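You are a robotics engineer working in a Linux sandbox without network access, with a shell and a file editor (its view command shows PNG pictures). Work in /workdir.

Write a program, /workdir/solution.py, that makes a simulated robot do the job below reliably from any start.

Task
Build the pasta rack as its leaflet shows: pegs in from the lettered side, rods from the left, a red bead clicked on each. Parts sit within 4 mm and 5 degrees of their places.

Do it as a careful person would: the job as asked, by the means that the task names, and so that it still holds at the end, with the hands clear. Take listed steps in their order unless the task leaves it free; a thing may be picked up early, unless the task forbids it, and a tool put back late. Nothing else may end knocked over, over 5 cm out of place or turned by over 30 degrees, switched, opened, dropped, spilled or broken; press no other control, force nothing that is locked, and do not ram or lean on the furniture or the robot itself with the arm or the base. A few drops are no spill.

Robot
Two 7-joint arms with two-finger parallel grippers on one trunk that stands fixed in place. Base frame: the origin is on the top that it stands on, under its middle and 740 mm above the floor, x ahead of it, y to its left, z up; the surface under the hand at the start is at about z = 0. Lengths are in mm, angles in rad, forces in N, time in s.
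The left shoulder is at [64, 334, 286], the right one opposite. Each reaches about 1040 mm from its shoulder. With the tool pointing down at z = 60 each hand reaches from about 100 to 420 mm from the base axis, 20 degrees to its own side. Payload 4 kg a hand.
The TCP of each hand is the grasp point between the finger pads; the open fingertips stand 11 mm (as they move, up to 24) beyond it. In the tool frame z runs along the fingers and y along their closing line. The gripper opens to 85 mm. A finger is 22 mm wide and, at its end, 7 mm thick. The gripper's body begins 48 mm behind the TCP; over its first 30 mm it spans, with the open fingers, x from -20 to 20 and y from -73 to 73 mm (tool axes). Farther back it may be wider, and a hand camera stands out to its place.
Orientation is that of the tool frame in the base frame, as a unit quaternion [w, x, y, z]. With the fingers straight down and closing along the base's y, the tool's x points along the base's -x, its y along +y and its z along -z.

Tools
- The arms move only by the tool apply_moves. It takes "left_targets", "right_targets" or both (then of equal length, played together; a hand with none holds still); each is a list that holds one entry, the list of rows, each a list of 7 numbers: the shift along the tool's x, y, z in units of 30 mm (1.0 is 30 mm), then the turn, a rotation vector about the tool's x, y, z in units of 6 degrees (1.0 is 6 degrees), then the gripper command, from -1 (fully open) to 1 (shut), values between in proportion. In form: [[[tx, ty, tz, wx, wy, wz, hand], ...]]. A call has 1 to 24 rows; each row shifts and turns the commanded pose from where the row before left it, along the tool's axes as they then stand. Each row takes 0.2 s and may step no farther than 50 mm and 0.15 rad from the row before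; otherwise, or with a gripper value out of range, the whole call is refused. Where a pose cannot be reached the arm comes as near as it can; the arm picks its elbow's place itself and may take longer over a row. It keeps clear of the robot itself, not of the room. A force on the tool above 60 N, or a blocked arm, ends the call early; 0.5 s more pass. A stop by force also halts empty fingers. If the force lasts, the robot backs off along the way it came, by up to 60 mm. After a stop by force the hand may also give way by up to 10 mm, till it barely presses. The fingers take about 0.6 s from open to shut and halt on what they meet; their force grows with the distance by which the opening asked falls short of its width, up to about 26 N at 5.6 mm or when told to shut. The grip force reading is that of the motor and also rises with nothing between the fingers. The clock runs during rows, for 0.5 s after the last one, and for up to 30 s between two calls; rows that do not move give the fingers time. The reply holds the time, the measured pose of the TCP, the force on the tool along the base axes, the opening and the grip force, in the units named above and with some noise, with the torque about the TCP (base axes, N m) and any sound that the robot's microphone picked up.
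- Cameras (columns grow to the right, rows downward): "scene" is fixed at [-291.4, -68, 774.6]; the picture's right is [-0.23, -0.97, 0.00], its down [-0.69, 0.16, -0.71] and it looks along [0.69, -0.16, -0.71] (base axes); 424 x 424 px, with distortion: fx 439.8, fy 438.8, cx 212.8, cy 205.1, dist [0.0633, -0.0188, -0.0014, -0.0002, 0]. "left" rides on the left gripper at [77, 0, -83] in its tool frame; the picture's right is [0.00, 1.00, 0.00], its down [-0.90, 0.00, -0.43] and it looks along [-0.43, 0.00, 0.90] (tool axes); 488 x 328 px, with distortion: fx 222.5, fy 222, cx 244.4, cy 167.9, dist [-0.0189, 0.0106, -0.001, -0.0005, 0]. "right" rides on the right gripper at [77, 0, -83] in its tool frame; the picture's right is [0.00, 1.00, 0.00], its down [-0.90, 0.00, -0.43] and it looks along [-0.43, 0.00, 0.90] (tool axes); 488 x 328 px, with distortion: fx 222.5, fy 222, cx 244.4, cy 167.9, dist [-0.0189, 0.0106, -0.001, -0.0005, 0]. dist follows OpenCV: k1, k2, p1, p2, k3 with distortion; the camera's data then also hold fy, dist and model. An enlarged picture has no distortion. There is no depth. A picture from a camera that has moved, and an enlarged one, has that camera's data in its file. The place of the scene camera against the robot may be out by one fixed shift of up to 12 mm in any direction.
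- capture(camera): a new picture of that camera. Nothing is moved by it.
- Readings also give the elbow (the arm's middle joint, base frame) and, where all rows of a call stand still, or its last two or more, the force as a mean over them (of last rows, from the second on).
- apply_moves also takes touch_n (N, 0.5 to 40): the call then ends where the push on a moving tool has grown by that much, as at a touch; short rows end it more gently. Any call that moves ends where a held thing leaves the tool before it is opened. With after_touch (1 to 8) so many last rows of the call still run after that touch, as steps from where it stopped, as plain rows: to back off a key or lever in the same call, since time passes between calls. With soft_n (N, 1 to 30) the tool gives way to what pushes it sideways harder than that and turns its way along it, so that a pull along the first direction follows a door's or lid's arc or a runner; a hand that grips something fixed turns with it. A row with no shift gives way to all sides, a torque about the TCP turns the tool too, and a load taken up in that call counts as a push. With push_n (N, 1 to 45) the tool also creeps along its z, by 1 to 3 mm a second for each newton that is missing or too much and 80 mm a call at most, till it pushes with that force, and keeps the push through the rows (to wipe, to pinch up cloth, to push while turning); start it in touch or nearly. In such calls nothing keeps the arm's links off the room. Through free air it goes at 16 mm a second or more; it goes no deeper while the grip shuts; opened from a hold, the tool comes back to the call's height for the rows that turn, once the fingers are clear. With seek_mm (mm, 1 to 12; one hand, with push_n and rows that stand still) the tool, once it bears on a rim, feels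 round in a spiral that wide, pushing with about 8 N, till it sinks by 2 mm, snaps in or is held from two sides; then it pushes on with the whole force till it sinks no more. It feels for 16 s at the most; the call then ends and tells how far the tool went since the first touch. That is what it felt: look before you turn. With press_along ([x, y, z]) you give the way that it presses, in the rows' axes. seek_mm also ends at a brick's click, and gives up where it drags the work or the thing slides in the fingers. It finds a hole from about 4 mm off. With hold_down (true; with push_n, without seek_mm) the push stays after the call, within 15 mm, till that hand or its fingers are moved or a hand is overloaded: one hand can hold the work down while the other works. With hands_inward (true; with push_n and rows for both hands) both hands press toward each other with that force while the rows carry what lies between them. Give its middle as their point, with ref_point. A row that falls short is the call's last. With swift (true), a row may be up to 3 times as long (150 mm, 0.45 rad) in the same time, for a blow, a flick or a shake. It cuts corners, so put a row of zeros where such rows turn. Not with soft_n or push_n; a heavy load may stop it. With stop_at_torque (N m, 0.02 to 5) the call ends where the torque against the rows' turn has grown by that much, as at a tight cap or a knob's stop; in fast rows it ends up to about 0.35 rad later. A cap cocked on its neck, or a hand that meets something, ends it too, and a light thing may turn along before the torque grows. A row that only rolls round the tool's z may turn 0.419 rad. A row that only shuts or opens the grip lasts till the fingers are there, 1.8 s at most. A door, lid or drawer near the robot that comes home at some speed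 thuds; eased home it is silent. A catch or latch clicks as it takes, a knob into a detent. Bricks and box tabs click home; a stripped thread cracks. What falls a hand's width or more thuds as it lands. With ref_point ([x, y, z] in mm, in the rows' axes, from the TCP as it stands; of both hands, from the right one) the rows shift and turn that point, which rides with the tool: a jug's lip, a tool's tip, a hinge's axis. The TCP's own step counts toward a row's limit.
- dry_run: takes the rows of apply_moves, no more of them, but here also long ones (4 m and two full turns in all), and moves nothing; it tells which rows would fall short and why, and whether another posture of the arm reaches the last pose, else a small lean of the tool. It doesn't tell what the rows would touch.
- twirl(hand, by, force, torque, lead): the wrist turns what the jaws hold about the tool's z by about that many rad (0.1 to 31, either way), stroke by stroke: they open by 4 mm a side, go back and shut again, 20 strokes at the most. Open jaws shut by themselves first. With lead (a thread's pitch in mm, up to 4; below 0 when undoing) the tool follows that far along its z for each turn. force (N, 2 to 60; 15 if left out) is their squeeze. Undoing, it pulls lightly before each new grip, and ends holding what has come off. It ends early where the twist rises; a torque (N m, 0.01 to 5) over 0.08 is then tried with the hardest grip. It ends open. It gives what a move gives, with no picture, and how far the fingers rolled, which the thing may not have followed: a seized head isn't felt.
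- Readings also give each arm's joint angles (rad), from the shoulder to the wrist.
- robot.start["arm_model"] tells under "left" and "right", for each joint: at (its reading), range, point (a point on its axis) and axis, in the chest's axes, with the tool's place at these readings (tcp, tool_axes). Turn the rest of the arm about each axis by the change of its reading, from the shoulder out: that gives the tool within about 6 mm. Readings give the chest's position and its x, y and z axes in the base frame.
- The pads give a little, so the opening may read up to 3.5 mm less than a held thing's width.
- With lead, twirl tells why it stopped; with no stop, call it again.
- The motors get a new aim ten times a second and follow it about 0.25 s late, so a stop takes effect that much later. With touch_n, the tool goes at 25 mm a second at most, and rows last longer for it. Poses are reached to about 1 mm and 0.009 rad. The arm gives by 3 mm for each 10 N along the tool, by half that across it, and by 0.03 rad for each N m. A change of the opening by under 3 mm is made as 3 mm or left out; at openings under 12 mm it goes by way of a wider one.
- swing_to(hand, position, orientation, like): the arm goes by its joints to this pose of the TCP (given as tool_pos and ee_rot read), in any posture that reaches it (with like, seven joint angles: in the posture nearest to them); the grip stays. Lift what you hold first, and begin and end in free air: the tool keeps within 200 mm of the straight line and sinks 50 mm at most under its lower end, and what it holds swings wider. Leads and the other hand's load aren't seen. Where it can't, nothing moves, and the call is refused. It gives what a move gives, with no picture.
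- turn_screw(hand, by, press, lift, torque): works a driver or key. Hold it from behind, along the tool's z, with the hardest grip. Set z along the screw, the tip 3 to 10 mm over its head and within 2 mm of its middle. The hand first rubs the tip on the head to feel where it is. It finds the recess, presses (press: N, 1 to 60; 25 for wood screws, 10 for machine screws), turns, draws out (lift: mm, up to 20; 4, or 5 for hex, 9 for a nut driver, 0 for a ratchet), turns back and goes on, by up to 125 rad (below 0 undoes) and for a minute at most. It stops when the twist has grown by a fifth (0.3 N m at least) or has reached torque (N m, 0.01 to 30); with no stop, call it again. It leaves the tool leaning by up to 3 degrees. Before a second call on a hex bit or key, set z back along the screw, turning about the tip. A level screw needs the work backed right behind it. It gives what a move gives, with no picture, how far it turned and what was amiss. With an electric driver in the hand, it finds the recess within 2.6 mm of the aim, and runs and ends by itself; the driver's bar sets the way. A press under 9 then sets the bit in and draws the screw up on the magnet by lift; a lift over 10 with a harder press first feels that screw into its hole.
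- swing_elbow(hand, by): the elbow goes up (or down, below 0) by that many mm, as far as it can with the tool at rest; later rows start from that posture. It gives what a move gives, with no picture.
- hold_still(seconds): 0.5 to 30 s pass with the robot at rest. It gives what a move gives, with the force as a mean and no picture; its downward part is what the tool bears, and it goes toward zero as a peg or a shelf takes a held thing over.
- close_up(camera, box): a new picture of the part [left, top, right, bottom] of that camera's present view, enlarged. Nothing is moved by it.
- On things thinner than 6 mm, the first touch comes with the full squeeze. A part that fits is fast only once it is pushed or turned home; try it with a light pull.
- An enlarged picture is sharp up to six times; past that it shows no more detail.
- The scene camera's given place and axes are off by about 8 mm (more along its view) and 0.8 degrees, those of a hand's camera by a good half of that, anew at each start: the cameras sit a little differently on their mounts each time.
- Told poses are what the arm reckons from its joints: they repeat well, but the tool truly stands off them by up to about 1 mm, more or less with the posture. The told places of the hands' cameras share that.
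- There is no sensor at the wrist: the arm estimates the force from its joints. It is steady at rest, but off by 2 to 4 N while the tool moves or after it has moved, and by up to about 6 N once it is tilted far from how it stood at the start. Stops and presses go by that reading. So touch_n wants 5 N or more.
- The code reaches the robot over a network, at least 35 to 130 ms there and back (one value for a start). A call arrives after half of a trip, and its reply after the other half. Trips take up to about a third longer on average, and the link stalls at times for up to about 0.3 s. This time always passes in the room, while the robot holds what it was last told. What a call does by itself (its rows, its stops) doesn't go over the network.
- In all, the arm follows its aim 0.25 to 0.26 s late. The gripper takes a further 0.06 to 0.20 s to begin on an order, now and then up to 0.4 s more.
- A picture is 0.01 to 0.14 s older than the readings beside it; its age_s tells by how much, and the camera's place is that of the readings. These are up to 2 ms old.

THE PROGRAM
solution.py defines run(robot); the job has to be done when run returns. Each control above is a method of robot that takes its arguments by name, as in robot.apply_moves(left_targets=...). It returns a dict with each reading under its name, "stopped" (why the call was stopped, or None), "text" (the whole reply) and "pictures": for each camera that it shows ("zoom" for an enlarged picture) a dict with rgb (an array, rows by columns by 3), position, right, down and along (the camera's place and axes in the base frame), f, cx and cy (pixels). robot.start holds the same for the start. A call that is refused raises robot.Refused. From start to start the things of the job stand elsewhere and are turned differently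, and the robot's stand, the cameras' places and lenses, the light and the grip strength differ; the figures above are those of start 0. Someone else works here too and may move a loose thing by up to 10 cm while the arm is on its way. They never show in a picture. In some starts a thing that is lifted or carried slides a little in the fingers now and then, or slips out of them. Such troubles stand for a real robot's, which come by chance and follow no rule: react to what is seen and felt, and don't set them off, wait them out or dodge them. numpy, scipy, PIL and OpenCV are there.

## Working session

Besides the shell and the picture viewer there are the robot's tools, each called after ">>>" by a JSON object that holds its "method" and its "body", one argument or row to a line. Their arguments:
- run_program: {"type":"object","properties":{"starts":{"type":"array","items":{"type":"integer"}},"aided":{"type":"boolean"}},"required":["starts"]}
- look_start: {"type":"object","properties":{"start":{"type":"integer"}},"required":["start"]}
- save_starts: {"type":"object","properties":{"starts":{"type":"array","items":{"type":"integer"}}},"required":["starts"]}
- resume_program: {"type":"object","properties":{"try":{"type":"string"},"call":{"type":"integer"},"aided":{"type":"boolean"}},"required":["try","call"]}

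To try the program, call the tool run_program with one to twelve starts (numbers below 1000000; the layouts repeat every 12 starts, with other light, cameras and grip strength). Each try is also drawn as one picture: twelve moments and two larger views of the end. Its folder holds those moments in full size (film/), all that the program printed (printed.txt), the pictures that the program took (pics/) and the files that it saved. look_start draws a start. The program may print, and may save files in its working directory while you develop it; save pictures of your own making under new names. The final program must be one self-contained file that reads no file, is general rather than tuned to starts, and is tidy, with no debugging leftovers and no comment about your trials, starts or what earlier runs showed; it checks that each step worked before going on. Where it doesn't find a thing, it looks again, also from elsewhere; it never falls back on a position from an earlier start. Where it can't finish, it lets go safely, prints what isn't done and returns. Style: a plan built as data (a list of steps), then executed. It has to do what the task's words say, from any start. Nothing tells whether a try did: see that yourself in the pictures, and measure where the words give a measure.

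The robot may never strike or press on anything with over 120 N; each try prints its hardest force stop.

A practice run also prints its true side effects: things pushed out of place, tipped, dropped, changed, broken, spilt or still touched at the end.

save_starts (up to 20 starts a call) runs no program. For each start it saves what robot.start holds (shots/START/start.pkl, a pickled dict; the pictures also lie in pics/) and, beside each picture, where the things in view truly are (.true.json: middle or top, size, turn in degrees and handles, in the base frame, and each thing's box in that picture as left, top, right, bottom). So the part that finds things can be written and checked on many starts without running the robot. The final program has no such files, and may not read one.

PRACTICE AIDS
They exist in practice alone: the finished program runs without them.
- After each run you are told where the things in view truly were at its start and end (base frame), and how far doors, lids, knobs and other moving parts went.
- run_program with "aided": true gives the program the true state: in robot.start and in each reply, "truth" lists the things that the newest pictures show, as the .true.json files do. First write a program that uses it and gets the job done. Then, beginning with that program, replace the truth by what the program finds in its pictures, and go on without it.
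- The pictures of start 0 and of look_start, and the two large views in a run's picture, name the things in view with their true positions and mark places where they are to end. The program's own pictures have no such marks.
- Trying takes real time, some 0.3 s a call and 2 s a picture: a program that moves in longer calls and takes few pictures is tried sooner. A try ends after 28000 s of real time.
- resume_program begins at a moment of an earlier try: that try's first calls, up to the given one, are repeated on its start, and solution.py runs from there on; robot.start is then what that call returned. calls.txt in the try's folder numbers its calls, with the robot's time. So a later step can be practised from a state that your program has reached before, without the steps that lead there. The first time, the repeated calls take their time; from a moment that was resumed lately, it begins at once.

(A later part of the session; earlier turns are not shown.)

```bash
cd /workdir; cat src/a_geometry.py src/b_shapes.py src/b_shapes2.py
```

```text
"""Builds the pasta rack: posts, pegs, cross bars, rods and beads, in the leaflet's order.

Lengths are in mm and poses are 4 x 4 matrices. In the foot's frame x runs from left to right
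as seen from the lettered side, y away from that side and z up.
"""
import functools
import itertools
from collections import Counter, namedtuple

import cv2
import numpy as np
from scipy.spatial.transform import Rotation

HANDS = ("left", "right")
X, Y, Z = np.eye(3)
NO_BALLS = np.zeros((0, 4))


class Trouble(Exception):
    """A step went wrong in a way that another attempt may mend."""


# ------------------------------------------------------------------ geometry

def unit(v):
    v = np.asarray(v, float)
    return v / np.linalg.norm(v, axis=-1, keepdims=True)


def pose(position=(0, 0, 0), axes=None):
    T = np.eye(4)
    T[:3, 3] = position
    if axes is not None:
        T[:3, :3] = axes
    return T


def shift(x=0.0, y=0.0, z=0.0):
    return pose((x, y, z))


def turn(axis, degrees):
    return pose(axes=cv2.Rodrigues(np.asarray(axis, float) * np.radians(degrees))[0])


def twist(d):
    """The pose for three shifts and a rotation vector in degrees."""
    return pose(d[:3], cv2.Rodrigues(np.radians(d[3:]))[0])


def untwist(T):
    return np.r_[T[:3, 3], np.degrees(Rotation.from_matrix(T[:3, :3]).as_rotvec())]


def inv(T):
    return pose(-T[:3, :3].T @ T[:3, 3], T[:3, :3].T)


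def carry(T, points):
    return np.asarray(points, float) @ T[:3, :3].T + T[:3, 3]


def moved(T, by):
    """T shifted along the base's axes."""
    return pose(by) @ T


def facing(position, z, x):
    """A pose with its z along z and its x as near to x as can be."""
    z = unit(z)
    x = unit(x - z * np.dot(x, z))
    return pose(position, np.column_stack([x, np.cross(z, x), z]))


def between(A, B, share):
    d = untwist(inv(A) @ B)
    return A @ twist(d * share)


def apart(A, B):
    """Distance in mm and angle in degrees from one pose to another."""
    d = untwist(inv(A) @ B)
    return np.linalg.norm(d[:3]), np.linalg.norm(d[3:])


def heading(v):
    return np.degrees(np.arctan2(v[1], v[0]))


def on_table(x, y, yaw, z=0.0):
    return shift(x, y, z) @ turn(Z, yaw)


def other(hand):
    return HANDS[1 - HANDS.index(hand)]


# ------------------------------------------------------------------ the parts' shapes

class Shape:
    """A wire model of blocks, holes and turned parts, with boxes that stand for its bulk.

    Each of its marks is a point on an edge: place, tangent, the normals of the two faces that
    meet there, the edge's rounding, whether it shows only in outline, and the edge's number.
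    """

    def __init__(self, spacing=3.0):
        self.spacing, self.boxes, self.solid, self.rounds = spacing, [], [], []
        self.marks, self.flanks = np.zeros((0, 15)), np.zeros((0, 5))

    def mark(self, points, tangents, side_a, side_b, rounding=0.0, smooth=False):
        number = self.marks[-1, 14] + 1 if len(self.marks) else 0
        columns = [np.broadcast_to(c, points.shape) for c in (points, tangents, side_a, side_b, (rounding, smooth, number))]
        self.marks = np.vstack([self.marks, np.hstack(columns)])
        return self

    def edge(self, a, b, side_a, side_b, rounding=0.0):
        count = max(4, int(np.linalg.norm(b - a) / self.spacing))
        shares = (np.arange(count)[:, None] + 0.8) / (count + 0.6)
        return self.mark(a + (b - a) * shares, unit(b - a), side_a, side_b, rounding)

    def bulk(self, centre, size):
        self.boxes.append((np.array(centre, float), np.array(size, float) / 2))
        return self

    def block(self, centre, size, rounding=0.0, skip=lambda middle: False):
        centre, half = self.bulk(centre, size).boxes[-1]
        self.solid.append((centre, half - rounding - 0.1))
        for k, a, b in itertools.product(range(3), (-1, 1), (-1, 1)):
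            along, side_a, side_b = np.eye(3)[k], a * np.eye(3)[(k + 1) % 3], b * np.eye(3)[(k + 2) % 3]
            middle = centre + (half - rounding) * (side_a + side_b)
            if not skip(middle):
                self.edge(middle - half * along, middle + half * along, side_a, side_b, rounding)
        return self

    def window(self, centre, half_a, half_b, normal):
        """The rim of a rectangular opening in a face."""
        for (a, b), side in itertools.product(((half_a, half_b), (half_b, half_a)), (-1, 1)):
            self.edge(centre + side * a - b, centre + side * a + b, normal, normal)
        return self

    def hole(self, centre, normal, radius):
        outward = circle(radius) @ facing(centre, normal, np.roll(np.abs(normal), 1))[:3, :3].T
        return self.mark(centre + radius * outward, np.cross(normal, outward), normal, normal)

    def turned(self, profile):
        """A part turned about z; profile holds (radius, z, sharp) from its lower to its upper end."""
        points = np.array([(0, profile[0][1])] + [p[:2] for p in profile] + [(0, profile[-1][1])], float)
        normals = unit(np.diff(points, axis=0)[:, ::-1] * (1, -1))
        for k, (radius, z, sharp) in enumerate(profile):
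            outward = circle(radius)
            faces = [n[0] * outward + n[1] * Z for n in normals[k:k + 2]]
            if normals[k, 0] * normals[k + 1, 1] > normals[k, 1] * normals[k + 1, 0]:
                self.mark(radius * outward + z * Z, np.cross(Z, outward), *faces, smooth=not sharp)
        for k, (a, b, normal) in enumerate(zip(points, points[1:], normals)):
            if normal[0] > 0.1:
                count = int(np.linalg.norm(b - a) / self.spacing) + 2
                line = a + (b - a) * (np.arange(count)[:, None] + 0.5) / count
                self.flanks = np.vstack([self.flanks, np.column_stack([line, np.tile((*normal, -1 - k), (count, 1))])])
        return self

    def round_bulk(self, radius, low, high):
        self.rounds.append((radius, low, high))
        return self.bulk((0, 0, (low + high) / 2), (2 * radius, 2 * radius, high - low))

    def outline(self, eye):
        """Points, tangents and edge numbers of all that shows from the eye."""
        marks = self.marks
        to_eye = unit(eye - marks[:, :3])
        a, b = marks[:, 6:9], marks[:, 9:12]
        facing_a, facing_b = (to_eye * a).sum(1), (to_eye * b).sum(1)
        rim = facing_a * facing_b < 0
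        outward = unit(np.where(rim[:, None], a * np.abs(facing_b)[:, None] + b * np.abs(facing_a)[:, None], a + b))
        shows = rim | ((np.minimum(facing_a, facing_b) > 0.15) & (marks[:, 13] == 0))
        parts = [np.column_stack([marks[:, :3] + marks[:, 12:13] * outward, marks[:, 3:6], marks[:, 14]])[shows]]
        radius, z, across, along, number = self.flanks.T
        cosine = (radius - along * (eye[2] - z) / across) / max(np.hypot(eye[0], eye[1]), 1e-6)
        for side in (-1, 1):
            angle = np.arctan2(eye[1], eye[0]) + side * np.arccos(np.clip(cosine, -1, 1))
            c, s = np.cos(angle), np.sin(angle)
            parts.append(np.column_stack([radius * c, radius * s, z, -along * c, -along * s, across,
                                          number + side / 4])[np.abs(cosine) < 1])
        marks = np.vstack(parts)
        points, keep = marks[:, :3], np.ones(len(marks), bool)
        for centre, half in self.solid:
            keep &= ~behind_box(eye, points, centre, half)
        for radius, low, high in self.rounds:
            for z in np.linspace(low + 3, high - 0.3, 6):
                share = (z - eye[2]) / (points[:, 2] - eye[2] + 1e-9)
                crossing = eye[:2] + share[:, None] * (points[:, :2] - eye[:2])
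                keep &= ~((share > 0) & (share < 0.97) & (np.linalg.norm(crossing, axis=1) < radius - 0.5))
        return points[keep], marks[keep, 3:6], marks[keep, 6]


def circle(radius):
    angle = np.linspace(0, 2 * np.pi, max(20, int(4 * radius)), endpoint=False)
    return np.column_stack([np.cos(angle), np.sin(angle), 0 * angle])


def corners(shape):
    signs = np.array(list(itertools.product((-1, 1), repeat=3)))
    return np.vstack([centre + half * signs for centre, half in shape.boxes])


def tip_reach(opening):
    """How far the fingertips stand beyond the TCP."""
    return 24 - 57 + np.sqrt(57 ** 2 - (opening / 2 - 5.5) ** 2)


@functools.lru_cache
def finger_boxes(opening):
    """Placed boxes, in the tool's frame, for the pads, links and palm as the hand's camera sees them."""
    tip, pad = tip_reach(opening), opening / 2
    links = [((pad + 4, tip), (pad + 4, tip - 38), 22, 8), ((pad + 10, tip - 9), (pad + 10, tip - 50), 15, 8),
             ((pad + 8, tip - 47), (pad + 31, tip - 51), 15, 13), ((13, -78), (pad + 8, tip - 42), 36, 13),
             ((pad + 23, tip - 46), (53.5 + 0.11 * opening, -64 - 0.22 * opening), 26, 13)]
    boxes = [(shift(z=78), np.array([22, 30, 22]))]
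    for (*ends, width, thickness), side in itertools.product(links, (1, -1)):
        a, b = (np.array([0, side * y, z]) for y, z in ends)
        boxes.append((inv(facing((a + b) / 2, b - a, X)), np.array([width, thickness, np.linalg.norm(b - a)]) / 2))
    return boxes


PLATE, SOCKET_X, SOCKET_FLOOR, SOCKET_TOP, SOCKET_SIDE, PEG_Z = 18.0, 115.0, 20.0, 54.0, 27.0, 39.0
POST_LENGTH, POST_HOLE = 230.0, 20.0
BAR_HEIGHT, BAR_SIDE, BAR_HOLE_Z, BAR_SINK = 43.0, 14.0, 31.0, 18.0
BAR_HOLES = (-88.0, -44.0, 0.0, 44.0, 88.0)
PEG_HEAD, PEG_SHANK, ROD_HEAD, ROD_SHAFT, BEAD_LENGTH, BEAD_SINK = 24.0, 54.0, 18.0, 271.0, 21.0, 12.0


def foot_shape(rounding=1.5, socket_rounding=0.5):
    shape = Shape().block((0, 0, PLATE / 2), (300, 130, PLATE), rounding)
    for x in (-SOCKET_X, SOCKET_X):
        shape.block((x, 0, (PLATE + SOCKET_TOP) / 2), (42, 2 * SOCKET_SIDE, SOCKET_TOP - PLATE), socket_rounding,
                    skip=lambda middle: middle[2] < PLATE + 2)
        shape.window(np.array([x, 0, SOCKET_TOP - 0.2]), 9.35 * X, 15.3 * Y, Z)
        for side in (-1, 1):
            shape.hole(np.array([x, side * SOCKET_SIDE, PEG_Z]), side * Y, 3.6)
    return shape


def post_shape(rounding=1.0):
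    shape = Shape().block((0, 0, POST_LENGTH / 2), (18, 30, POST_LENGTH), rounding)
    for side in (-1, 1):
        shape.hole(np.array([0, side * 15, POST_HOLE]), side * Y, 4.2)
    return shape


def bar_shape():
    shape = Shape().block((0, 0, BAR_HEIGHT / 2), (2 * BAR_SIDE, 210, BAR_HEIGHT))
    for y, side in itertools.product(BAR_HOLES, (-1, 1)):
        shape.hole(np.array([side * BAR_SIDE, y, BAR_HOLE_Z]), side * X, 5.45)
    return shape


def pin_shape(head_radius, head, dome, radius, length, tip_radius, chamfer, spacing):
    """A peg or rod along z, with its origin where the head meets the shaft."""
    profile = [(head_radius - dome, -head, 0), (head_radius - 0.3 * dome, 0.3 * dome - head, 0), (head_radius, dome - head, 0),
               (head_radius, 0, 1), (radius, 0, 0), (radius, length - chamfer, 0), (tip_radius, length, 0)]
    return Shape(spacing).turned(profile).round_bulk(head_radius, -head, 0).round_bulk(radius, 0, length)


def bead_shape():
    """A bead along z, with its origin in the mouth of its hole."""
    profile = [(11, 0, 1), (11, BEAD_LENGTH - 3, 0), (10.1, BEAD_LENGTH - 0.9, 0), (8, BEAD_LENGTH, 0)]
    return Shape(1.5).turned(profile).round_bulk(11, 0, BEAD_LENGTH)


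def rest_shape():
    """The stand on which the rods come, two rails and a spine; the rods lie along x."""
    shape = Shape(6).block((-80, 0, 7), (14, 220, 14)).block((80, 0, 7), (14, 220, 14))
    return shape.bulk((0, 0, 4), (160, 20, 8))


def leaflet_shape(width=420, depth=193, height=265, lean=150):
    """A folded card whose printed face looks toward -y and leans back."""
    shape, end = Shape(12), width / 2 * X
    hems, ridge = np.outer((-depth / 2, depth / 2), Y), np.array([0, lean - depth / 2, height])
    for low in np.arange(8) / 8:
        front, back = (hems + low * (ridge - hems))[:, 1]
        shape.bulk((0, (front + back) / 2, (low + 1 / 16) * height), (width, back - front, height / 8))
    for hem, side in zip(hems, (1, -1)):
        normal = side * unit(np.cross(X, ridge - hem))
        for a, b in ((hem - end, hem + end), (hem - end, ridge - end), (hem + end, ridge + end), (ridge - end, ridge + end)):
            shape.edge(a, b, normal, normal)
    return shape


SHAPES = {"foot": foot_shape(), "post": post_shape(), "bar": bar_shape(), "bead": bead_shape(),
          "rest": rest_shape(), "leaflet": leaflet_shape(),
          "peg": pin_shape(8, PEG_HEAD, 2, 3, PEG_SHANK, 1.9, 3, 1.5),
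          "rod": pin_shape(10, ROD_HEAD, 4, 5, ROD_SHAFT, 3, 2.5, 4)}


class Thing:
    """Something on the table: its kind, its shape and where it was last seen."""

    def __init__(self, kind, T, shape=None):
        self.kind, self.T, self.shape = kind, T, shape or SHAPES[kind]

    @property
    def middle(self):
        points = corners(self.shape)
        return carry(self.T, (points.min(0) + points.max(0)) / 2)

    @property
    def bottom(self):
        """The height of its lowest point."""
        rims = [radius * circle(10) + z * Z for radius, *ends in self.shape.rounds for z in ends]
        return carry(self.T, np.vstack(rims) if rims else corners(self.shape))[:, 2].min()
```

```bash
cd /workdir; cat src/c_fit.py src/e_rig.py
```

```text
# ------------------------------------------------------------------ pictures and edge fitting

class Loose:
    """A pose that a fit may adjust, each of its six freedoms by about its leeway.

    The freedoms are along and about the axes of the pivot, a pose given like T itself.
    """

    def __init__(self, T, leeway, pivot=None, start=(0, 0, 0, 0, 0, 0)):
        self.pivot = T if pivot is None else pivot
        self.rest, self.leeway, self.d = inv(self.pivot) @ T, np.array(leeway, float), np.array(start, float)
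        self.doubt = self.leeway.copy()

    @property
    def T(self):
        return self.pivot @ twist(self.d) @ self.rest

    @property
    def strain(self):
        return ((self.d / np.maximum(self.leeway, 1e-6)) ** 2).sum()


class View:
    """One picture, with where its camera stood and what the robot hid in it."""

    def __init__(self, picture, mount, hand=None, lens=None, opening=0.0, balls=NO_BALLS):
        self.rgb = np.asarray(picture["rgb"])
        self.height, self.width = self.rgb.shape[:2]
        axes = np.column_stack([picture["right"], picture["down"], picture["along"]])
        self.told = pose(picture["position"], Rotation.from_matrix(axes).as_matrix())
        self.f = np.array([picture["f"], picture.get("fy", picture["f"])], float)
        self.centre = np.array([picture["cx"], picture["cy"]], float) - 0.5
        self.dist = picture.get("dist")
        self.mount, self.hand, self.lens, self.opening, self.balls = mount, hand, lens, opening, balls
        self.slack = Loose(np.eye(4), (0.3, 0.3, 0.3, 0.06, 0.06, 0.06))
        self.subject, self.blurred = None, {}

    @property
    def camera(self):
        return self.told @ self.mount.T @ self.slack.T

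    @property
    def tool(self):
        """The pose of the tool that bears this camera."""
        return self.told @ inv(self.lens)

    def of(self, T):
        return inv(self.camera) @ T

    def of_held(self, T):
        return inv(self.lens @ self.mount.T) @ T

    def hides(self, seen, margin=1.5):
        """Which points, given in the camera's frame, lie behind a part of the robot."""
        hidden = behind_balls(self.camera[:3, 3], carry(self.camera, seen), self.balls)
        if self.hand:
            camera = self.lens @ self.mount.T
            hidden |= behind_boxes(camera[:3, 3], carry(camera, seen), finger_boxes(self.opening), margin)
        return hidden

    def pixels(self, q):
        """Pixels of points given in the camera's frame; far outside for what is out of sight."""
        depth = np.maximum(q[..., 2:], 1e-3)
        xy = q[..., :2] / depth
        r2 = (xy ** 2).sum(-1, keepdims=True)
        if self.dist is not None:
            k1, k2, p1, p2 = self.dist[:4]
            x, y = xy[..., :1], xy[..., 1:]
            xy = xy * (1 + k1 * r2 + k2 * r2 ** 2) + np.concatenate(
                [2 * p1 * x * y + p2 * (r2 + 2 * x * x), 2 * p2 * x * y + p1 * (r2 + 2 * y * y)], -1)
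        return np.where(r2 < 2.5, xy * self.f + self.centre, -1e4)

    def project(self, points):
        return self.pixels(carry(inv(self.camera), points))

    def inside(self, uv, border=2):
        return ((uv >= border) & (uv <= np.array([self.width, self.height]) - 1 - border)).all(-1)


def sample(image, uv):
    uv = np.asarray(uv, np.float32)
    flat = uv.reshape(-1, 2)
    rows = -(-len(flat) // 1000)
    padded = np.zeros((max(rows, 1) * 1000, 2), np.float32)
    padded[:len(flat)] = flat
    out = cv2.remap(image, padded.reshape(-1, 1000, 2), None, cv2.INTER_LINEAR, borderMode=cv2.BORDER_REPLICATE)
    return out.reshape((-1,) + image.shape[2:])[:len(flat)].reshape(uv.shape[:-1] + image.shape[2:])


def behind_box(eye, points, centre, half):
    """Whether the sight line from the eye to each point passes through an upright box."""
    ray = points - eye
    ray = np.where(np.abs(ray) < 1e-9, 1e-9, ray)
    a, b = (centre - half - eye) / ray, (centre + half - eye) / ray
    enter, leave = np.minimum(a, b).max(-1), np.maximum(a, b).min(-1)
    return (enter < leave) & (enter < 1) & (leave > 0)


def behind_boxes(eye, points, boxes, margin=0.0):
    """Whether the sight line from the eye to each point passes through one of the placed boxes."""
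    hidden = np.zeros(len(points), bool)
    for frame, half, *_ in boxes:
        hidden |= behind_box(carry(frame, eye), carry(frame, points), 0, half + margin)
    return hidden


def behind_balls(eye, points, balls):
    """Whether the sight line from the eye to each point passes through one of the balls."""
    centres, length = balls[:, :3] - eye, np.linalg.norm(points - eye, axis=1, keepdims=True)
    along = (points - eye) / length @ centres.T
    return (((centres ** 2).sum(1) - along ** 2 < balls[:, 3] ** 2) & (along > 0) & (along < length)).any(1)


class Sight:
    """A shape in a view; place() gives its pose in that camera's frame."""

    def __init__(self, view, shape, place, screens=()):
        self.view, self.shape, self.place, self.screens = view, shape, place, screens

    def outline(self):
        """The points of the shape's edges that should show, with their tangents and edge numbers."""
        T = self.place()
        points, tangents, edge = self.shape.outline(inv(T)[:3, 3])
        seen = carry(T, points)
        keep = self.view.inside(self.view.pixels(seen), 4) & ~self.view.hides(seen)
        for shape, place, margin in self.screens:
            back = inv(place())
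            for centre, half in shape.boxes:
                keep &= ~behind_box(back[:3, 3], carry(back, seen), centre, half + margin)
        return points[keep], tangents[keep], edge[keep]

    def profiles(self, reach):
        """Edge strength across each outline point, out to reach mm on both sides.

        A cylinder's sides are referred to its axis, as its apparent width says little about its distance.
        """
        rim, tangents, edge = self.outline()
        points = np.where(((edge < 0) & (tangents[:, 2] > 0.999))[:, None], rim * Z, rim)
        T, view = self.place(), self.view
        uv, anchor = view.pixels(carry(T, rim)), view.pixels(carry(T, points))
        along = view.pixels(carry(T, points + tangents * 0.1)) - anchor
        along /= np.linalg.norm(along, axis=1, keepdims=True) + 1e-9
        normal = along[:, ::-1] * (1, -1)
        scale = view.f[0] / np.median(carry(T, points)[:, 2]) if len(points) else 1.0
        span = max(reach * scale, 2.5)
        step = max(0.5, round(span / 7.5) / 4)
        offsets = np.arange(-np.ceil(span / step), np.ceil(span / step) + 1) * step
        if step not in view.blurred:
            view.blurred[step] = cv2.GaussianBlur(view.rgb.astype(np.float32), (0, 0), max(0.8, step))
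        image = view.blurred[step]
        line = uv[:, None] + offsets[:, None] * normal[:, None]
        gap = max(0.75, step) * normal[:, None]
        sides = [sum(sample(image, line + side * gap + k * along[:, None]) for k in (-2, 0, 2)) / 3
                 for side in (-1, 1)]
        change = (sides[1] - sides[0]) / (np.maximum(sides[0], sides[1]).mean(-1, keepdims=True) + 25)
        grey = change.mean(-1)
        strength = np.sqrt(grey ** 2 + 4 * ((change - grey[..., None]) ** 2).mean(-1))
        steep = np.linalg.norm(sides[1] - sides[0], axis=-1)
        strength[~view.inside(line)] = 0
        return points, edge, anchor, normal, offsets, strength, steep, scale

    def match(self, reach):
        """Pairs each outline point with the likeliest edge in the picture."""
        points, edge, uv, normal, offsets, strength, steep, self.scale = self.profiles(reach)
        peak = np.zeros_like(strength)
        peak[:, 1:-1] = (steep[:, 1:-1] >= steep[:, :-2]) & (steep[:, 1:-1] > steep[:, 2:])
        worth = np.sqrt(np.minimum(strength, 0.25))
        shared = np.zeros_like(worth)
        for number in np.unique(edge):
            rows = edge == number
            shared[rows] = cv2.blur(worth[rows], (3, 9))
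        score = peak * (strength > 0.02) * worth * shared * np.exp(-0.8 * (offsets / offsets[-1]) ** 2)
        best = np.clip(score.argmax(1), 1, len(offsets) - 2)
        rows = np.arange(len(points))
        found = score[rows, best] > 0
        a, b, c = (steep[rows, best + k] for k in (-1, 0, 1))
        fine = np.clip(0.5 * (a - c) / np.minimum(a - 2 * b + c, -1e-6), -0.5, 0.5)
        offset = offsets[best] + fine * (offsets[1] - offsets[0])
        self.points, self.normal, self.target = points, normal, uv + offset[:, None] * normal
        self.trust = np.minimum(strength[rows, best] / 0.1, 1.0) * found

    def errors(self):
        return ((self.view.pixels(carry(self.place(), self.points)) - self.target) * self.normal).sum(1)


class Fit(namedtuple("Fit", "support weakest count")):
    @property
    def good(self):
        return self.support > 0.55 and self.weakest > 0.17 and self.count >= 20


def fit(sights, looses, reaches=(6, 4, 2.5, 1.5, 1, 0.7)):
    """Adjusts the loose poses till the shapes' edges lie on the pictures' edges.

    Tells what share of the edges was met: in all, and among those that bear on the worst freedom.
    """
    free = [(loose, k) for loose in looses for k in range(6) if loose.leeway[k] > 0]
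    leeway = np.array([loose.leeway[k] for loose, k in free])
    for reach in reaches:
        for sight in sights:
            sight.match(reach)
        scale = np.concatenate([np.full(len(s.points), s.scale) for s in sights])
        trust = np.concatenate([s.trust for s in sights])
        noise = 1.5 + 0.6 * scale
        errors = np.concatenate([s.errors() for s in sights])
        slopes = np.zeros((len(errors), len(free)))
        for column, (loose, k) in enumerate(free):
            loose.d[k] += 0.01
            slopes[:, column] = (np.concatenate([s.errors() for s in sights]) - errors) / 0.01
            loose.d[k] -= 0.01
        slopes[np.abs(slopes) > 1e3] = 0
        now = np.array([loose.d[k] for loose, k in free])
        step = np.zeros(len(free))
        for share, pull in ((1.0, 0.1), (0.6, 0.1), (0.4, 0.1), (0.3, 0.1), (0.25, 0.1), (0.25, 1.0)):
            width = np.maximum(share * reach * scale, 0.6 + 0.1 * scale)
            weight = trust / noise ** 2 / (1 + ((errors + slopes @ step) / width) ** 2) ** 2
            hessian = slopes.T @ (slopes * weight[:, None]) + np.diag(pull / leeway ** 2)
            step = -np.linalg.solve(hessian, slopes.T @ (weight * errors) + pull * now / leeway ** 2)
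        for (loose, k), change, doubt in zip(free, step, np.sqrt(np.diag(np.linalg.inv(hessian)))):
            loose.d[k] += change
            loose.doubt[k] = doubt
    met = np.minimum(2 * trust, 1) / (1 + ((errors + slopes @ step) / (0.8 + 0.6 * scale)) ** 4)
    slopes, blind = slopes / noise[:, None], np.eye(len(free)) / 1.5 ** 2
    shares = np.linalg.eigvals(np.linalg.solve(slopes.T @ slopes + blind, slopes.T @ (slopes * met[:, None]) + blind))
    return Fit(met.sum() / max(len(met), 1), shares.real.min(), len(met))


def best_fit(sights, guesses, enough=0.9):
    """Fits from one guess after another, till one is good enough, and gives the best.

    A guess is a handicap and a loose pose; sights(loose) gives the sights that depend on it.
    """
    best = -np.inf, None, None
    for handicap, loose in guesses:
        result = fit(sights(loose), [loose])
        score = (result.support + result.weakest) / 2 - handicap - 0.01 * loose.strain
        if score > best[0]:
            best = score, loose, result
        if score > enough:
            break
    return best[1:]


# ------------------------------------------------------------------ driving the robot

OPEN, LONGEST_HOP = 85.0, 0.9
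Way = namedtuple("Way", "hand poses trail cost")


class Rig:
    """The robot's arms and cameras, and what is known of the things round them."""

    def __init__(self, robot):
        self.robot, self.reading, self.heard = robot, robot.start, ""
        chest = pose(robot.start["chest position"], Rotation.from_matrix(np.array(robot.start["chest axes"]).T).as_matrix())
        self.arms = {hand: Arm(robot.start["arm_model"][hand], chest) for hand in HANDS}
        self.mounts = {hand: Loose(np.eye(4), (5, 5, 12, 0.6, 0.6, 0.6)) for hand in HANDS}
        self.lens = {hand: inv(self.tool(hand)) @ View(robot.start["pictures"][hand], None).told for hand in HANDS}
        for lens in self.lens.values():
            lens[1, 3] = 0.0
        self.aim = {hand: self.tool(hand) for hand in HANDS}
        self.bias = {hand: np.eye(4) for hand in HANDS}
        self.asked = {hand: OPEN for hand in HANDS}
        self.load = {hand: None for hand in HANDS}
        self.things, self.walls, self.edges, self.busy = [], [], [], set()
        self.random = np.random.default_rng(0)

    # readings

    def tool(self, hand):
        w, x, y, z = self.reading[hand + "_ee_rot"]
        return pose(self.reading[hand + "_tool_pos"], Rotation.from_quat([x, y, z, w]).as_matrix())

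    def sighted(self, hand):
        """The tool's pose as its camera reckons it."""
        return self.tool(hand) @ self.bias[hand]

    def joints(self, hand):
        return np.array(self.reading[hand + "_joint angles"])

    def opening(self, hand):
        return self.reading[hand + "_grip_width"]

    def force(self, hand):
        return np.array(self.reading[hand + "_wrist_force"])

    def call(self, name, **arguments):
        self.reading = getattr(self.robot, name)(**arguments)
        self.heard += "".join(line for line in self.reading["text"].splitlines() if line.startswith("heard"))
        return self.reading["stopped"]

    # room

    def body(self, hand, q=None):
        """The balls that fill an arm with its load, as it stands or in the given postures."""
        q = self.joints(hand)[None] if q is None else q
        borne = np.vstack([hand_balls(self.opening(hand)), filling_balls(self.load[hand])])
        centres, radii = self.arms[hand].balls(q, borne)
        return np.column_stack([centres.reshape(-1, 3), np.tile(radii, len(q))])

    def fixed(self, hand):
        """The other arm's balls, if it is busy and can't make room."""
        return self.body(other(hand)) if other(hand) in self.busy else NO_BALLS

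    def space(self, hand, opening=None, load=None, things=None, mates=(), partner=NO_BALLS):
        """The room for one arm among things; partner holds the other arm's balls, if it is to count."""
        held = [entry[0] for entry in (load, *self.load.values()) if entry]
        things = [thing for thing in (self.things if things is None else things) if thing not in held]
        boxes, touched = (boxes_of(thing for thing in things if (thing in mates) == wanted) for wanted in (False, True))
        column = self.arms[other(hand)].column
        others = [TRUNK, BEHIND_TRUNK, column, column[-1] + (0, 0, 45, -5), partner]
        opening = self.opening(hand) if opening is None else opening
        return Space(self.arms[hand], hand_balls(opening), filling_balls(load), boxes, touched, self.walls, np.vstack(others))

    def way(self, hand, poses, space, starts=None):
        """The best posture for straight moves through the poses, or None."""
        trail, cost = space.follow(poses, starts)
        if not len(trail):
            return None
        arm = self.arms[hand]
        elbow = arm.balls(trail[:, 0], np.zeros((0, 4)))[0][:, 6]
        cost = cost + (arm.shoulder[2] + arm.upper - elbow[:, 2]) / 300
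        cost = cost + 0.3 * np.abs(trail[:, 0] - self.joints(hand)).max(1) + 0.1 * np.abs(trail[:, 0, [0, 2, 4]]).sum(1)
        return Way(hand, poses, trail[cost.argmin()], cost.min())

    # moves

    def rows(self, hand, poses, step, count=None):
        rows, now = [], self.aim[hand]
        for target in poses:
            far, angle = apart(now, target)
            steps, start = count or int(max(far / step, angle / min(6, step / 4))) + 1, now
            for k in range(steps):
                new = glide(start, target, (k + 1) / steps)
                d = untwist(inv(now) @ new)
                rows.append(([float(v) for v in np.r_[d[:3] / 30, d[3:] / 6, 1 - 2 * self.asked[hand] / OPEN]], new))
                now = new
        return rows

    def play(self, rows, **options):
        """Plays each hand's rows together, and tells why they were stopped, if they were."""
        for k in range(0, len(next(iter(rows.values()))), 24):
            targets = {hand + "_targets": [[row for row, _ in part[k:k + 24]]] for hand, part in rows.items()}
            stopped = self.call("apply_moves", **targets, **options)
            for hand, part in rows.items():
                aim = part[k:k + 24][-1][1]
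                astray = stopped or "push_n" in options or apart(aim, self.tool(hand))[0] > 15
                self.aim[hand] = self.tool(hand) if astray else aim
            if stopped and "left the tool" in stopped:
                raise Trouble("a part slipped out of the fingers")
            if stopped:
                return stopped
        return None

    def slide(self, hand, *poses, step=30, **options):
        """Moves the tool straight through the poses."""
        return self.play({hand: self.rows(hand, poses, step)}, **options)

    def trimmed(self, hand, T):
        """The aim that brings the tool, as its camera reckons it, to T."""
        return T @ inv(self.bias[hand])

    def settle(self, hand, T, point):
        """Moves the tool to T, and shifts it till a point that rides on it is where T puts it."""
        aim = self.trimmed(hand, T)
        for _ in range(4):
            self.slide(hand, aim, step=6)
            error = carry(T, point) - carry(self.sighted(hand), point)
            if np.linalg.norm(error) < 0.55:
                break
            aim = moved(aim, np.clip(error, -3, 3) * 0.8)
        return self.aim[hand]

    def grip(self, hand, opening):
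        self.asked[hand] = opening
        self.play({hand: self.rows(hand, [self.aim[hand]], 30)})
        return self.opening(hand)

    def swing(self, hand, T, q):
        x, y, z, w = Rotation.from_matrix(T[:3, :3]).as_quat()
        stopped = self.call("swing_to", hand=hand, position=[float(v) for v in T[:3, 3]],
                            orientation=[float(v) for v in (w, x, y, z)], like=[float(v) for v in q])
        self.aim[hand] = self.tool(hand) if stopped else T
        return stopped

    def crowding(self, hand, q, balls):
        """How much an arm, in a posture, is in the way of the balls."""
        body = self.body(hand, q[None])
        gaps = ball_gaps(body[:, :3], body[:, 3], balls)
        return np.maximum(BERTH + 15 - gaps[2:], 0).max() + 10 * np.maximum(15 - gaps, 0).max()

    def travel(self, way, clear=NO_BALLS):
        """Takes an arm through free air to a way's first pose; the other arm makes room for it and for the balls given."""
        hand, partner, route = way.hand, other(way.hand), None
        if partner not in self.busy:
            route = self.space(hand, load=self.load[hand]).route(self.joints(hand), way.trail[0], self.random)
            swept = [np.linspace(a, b, int(np.abs(b - a).max() / 0.12) + 2) for a, b in zip(route or [], (route or [])[1:])]
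            needed = np.vstack([self.body(hand, way.trail[::2]), clear])
            self.park(partner, needed, self.body(hand, np.vstack(swept)) if swept else NO_BALLS)
        if not self.reach(hand, way.trail[0], way.poses[0], route):
            raise Trouble("no clear route for the %s arm" % hand)

    def park(self, hand, needed=None, wanted=NO_BALLS):
        """Puts an arm up, out of the way of the needed balls and, if it can be, of the wanted ones; unless it is so already."""
        arm, now = self.arms[hand], self.joints(hand)
        choices = np.array([(a, b * sign, 0 if sign > 0 else np.sign(now[2]) * 2.8, c, now[4] / 2, d, now[6])
                            for a in np.linspace(-2.8, 2.8, 15) for b in (-0.6, -0.3, 0.15, 0.5) for sign in (1, -1)
                            for c in (0.9, 1.5) for d in (1.2, -1.2)])
        space = self.space(hand, load=self.load[hand], partner=self.body(other(hand)))

        def cost(q):
            crowding = 0 if needed is None else self.crowding(hand, q, needed) + min(self.crowding(hand, q, wanted), 60)
            return crowding / 6 + np.abs(q - now).max() + 0.3 * np.abs(q - now).sum()

        if needed is None or cost(now) > 1:
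            choices = choices[(space.clearance(choices) > 29) & (arm.tool(choices)[:, 2, 3] > 400)]
            for q in sorted([*choices] + [now] * (needed is not None), key=cost)[:6]:
                if q is now or self.reach(hand, q, arm.tool(q[None])[0]):
                    return
            raise Trouble("no place to rest the %s arm" % hand)

    def reach(self, hand, q, end, route=None):
        """Brings an arm to a posture, by the given route if that is clear; tells whether it got there."""
        for margins in ((22, BERTH), (22, 20), (12, 8)):
            space = self.space(hand, load=self.load[hand], partner=self.body(other(hand)))
            route = space.route(self.joints(hand), q, self.random, margins, route)
            if route and self.follow(hand, route, end, space):
                return True
            route = None
        return False

    def follow(self, hand, route, end, space):
        """Swings along a route in hops, shorter ones where they are refused; tells whether the arm kept to it."""
        arm, now, longest = self.arms[hand], route[0], LONGEST_HOP
        for corner in route[1:]:
            while now is not corner:
                q = space.hop(now, corner, longest)
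                try:
                    stopped = self.swing(hand, end if q is route[-1] else arm.tool(q[None])[0], q)
                except self.robot.Refused:
                    note("refused", self, hand, q)
                    longest = min(np.abs(q - now).max() / 1.9, 0.25)
                    if longest < 0.03:
                        return False
                    continue
                if stopped:
                    raise Trouble("the %s arm was stopped on its way: %s" % (hand, stopped))
                if np.abs(self.joints(hand) - q).max() > 0.25: note("astray", self, hand, q)
                if np.abs(self.joints(hand) - q).max() > 0.5:
                    return False
                now, longest = q, min(1.3 * longest, LONGEST_HOP)
        return True

    # pictures

    def view(self, picture, hand):
        """The view for a picture just taken, by a hand's camera or else by the fixed one."""
        balls = [self.body(h)[:LIMB_BALLS if h == hand else None] for h in HANDS] + [TRUNK] + [arm.column for arm in self.arms.values()]
        if hand not in HANDS:
            return View(picture, Loose(pose(), np.zeros(6)), balls=np.vstack(balls))
        view = View(picture, self.mounts[hand], hand, self.lens[hand], self.opening(hand), np.vstack(balls))
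        self.bias[hand] = shift(*(inv(self.tool(hand)) @ view.tool)[:3, 3])
        return view

    def would_see(self, hand, points, opening, load=None):
        """Which points, given in the tool's frame, the hand's camera sees past its fingers and its load."""
        lens, whole = self.lens[hand] @ self.mounts[hand].T, View(self.robot.start["pictures"][hand], None)
        shows = whole.inside(whole.pixels(carry(inv(lens), points)), 15)
        boxes = finger_boxes(opening) + (placed_boxes(load[0].shape, load[1]) if load else [])
        return shows & ~behind_boxes(lens[:3, 3], points, boxes, 1.5)

    def look(self, hand, points=None, border=15):
        """A picture from a hand's camera, enlarged to the given points with a border in mm."""
        if points is not None:
            whole = View(self.robot.start["pictures"][hand], None)
            seen = carry(inv(self.tool(hand) @ self.lens[hand] @ self.mounts[hand].T), points)
            uv = whole.pixels(seen)
            uv, pad = uv[uv[:, 0] > -1e3], border * whole.f[0] / max(np.median(seen[:, 2]), 50)
            if len(uv):
                size = np.array([whole.width, whole.height])
                low, high = np.clip(uv.min(0) - pad, 0, size), np.clip(uv.max(0) + pad, 0, size)
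                span = size * np.clip(((high - low) / size).max(), 0.2, 1)
                low = np.clip((low + high - span) / 2, 0, size - span)
                if span[0] < 0.9 * size[0]:
                    box = [int(v) for v in np.r_[low, low + span]]
                    return self.view(self.robot.close_up(camera=hand, box=box)["pictures"]["zoom"], hand)
        return self.view(self.robot.capture(camera=hand)["pictures"][hand], hand)

    def eye(self, hand):
        return carry(self.tool(hand), self.lens[hand][:3, 3])

    def in_view(self, hand, T, q, points, balls):
        """Whether the hand's camera would see all the points from the tool pose T, past the robot and the leaflet."""
        eye = carry(T, self.lens[hand][:3, 3])
        balls = [balls, TRUNK] + [arm.column for arm in self.arms.values()] + ([] if q is None else [self.body(hand, q[None])[:LIMB_BALLS]])
        hidden = behind_balls(eye, points, np.vstack(balls)) | behind_boxes(eye, points, boxes_of(t for t in self.things if t.kind == "leaflet"))
        return not hidden.any() and self.would_see(hand, carry(inv(T), points), self.opening(hand), self.load[hand]).all()

    def vantage(self, hand, points, distances, slopes=(45, 60, 75, 89), avoid=NO_BALLS, dislike=lambda axes, along: 0):
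        """The way to a pose from which the hand's camera sees the points, or None.

        dislike rates the camera's axes and its lines of sight, many at once; the arm keeps clear of the balls to avoid.
        """
        fixed, now, middle = self.fixed(hand), self.tool(hand), (points.min(0) + points.max(0)) / 2
        space = self.space(hand, load=self.load[hand], partner=np.vstack([fixed, avoid + (0, 0, 0, 10)]))
        eyes = [(turn(Z, bearing) @ turn(Y, 90 + slope), distance) for slope in slopes for distance in distances
                for bearing in range(0, 360, 30 if slope < 80 else 360)]
        aims = [(turn(Z, roll) @ turn(X, -14) @ turn(Y, aside) @ inv(self.lens[hand] @ self.mounts[hand].T), abs(aside) / 100)
                for roll in range(0, 360, 45) for aside in (0, -24, 24)]
        poses = np.array([pose(middle) @ T @ shift(z=-distance) for T, distance in eyes])[:, None] @ np.array([T for T, _ in aims])
        costs = np.add.outer([distance / min(distances) for _, distance in eyes], [cost for _, cost in aims])
        poses, stretch, ways = poses.reshape(-1, 4, 4), self.arms[hand].stretch(poses).ravel(), []
        costs = costs.ravel() + stretch + np.linalg.norm(poses[:, :3, 3] - now[:3, 3], axis=1) / 600
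        costs += (3 - (poses[:, :3, :3] * now[:3, :3]).sum((1, 2))) / 5 + dislike((poses @ self.lens[hand])[:, :3, :3], unit(
            middle - (poses @ self.lens[hand])[:, :3, 3]))
        usable = np.nonzero((stretch < 1) & (costs < 50))[0]
        usable = usable[space.tool_clearance(poses[usable]) > 20] if len(usable) else usable
        for k in usable[np.argsort(costs[usable])]:
            way = self.in_view(hand, poses[k], None, points, fixed) and self.way(hand, [poses[k]], space)
            if way and self.in_view(hand, poses[k], way.trail[0], points, fixed):
                ways.append(way._replace(cost=way.cost + 2 * costs[k]))
            if len(ways) == 6:
                break
        return min(ways, key=lambda way: way.cost, default=None)

    def watch(self, hand, points, distances, **options):
        """Brings the hand's camera to where it sees the points, and tells whether there is such a place."""
        way = self.vantage(hand, points, distances, **options)
        if not way:
            return False
        lines = np.linspace(points, carry(way.poses[0], self.lens[hand][:3, 3]), 8).reshape(-1, 3)
        self.travel(way, np.column_stack([lines, np.full(len(lines), 10)]))
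        self.call("hold_still", seconds=0.5)
        return True
```

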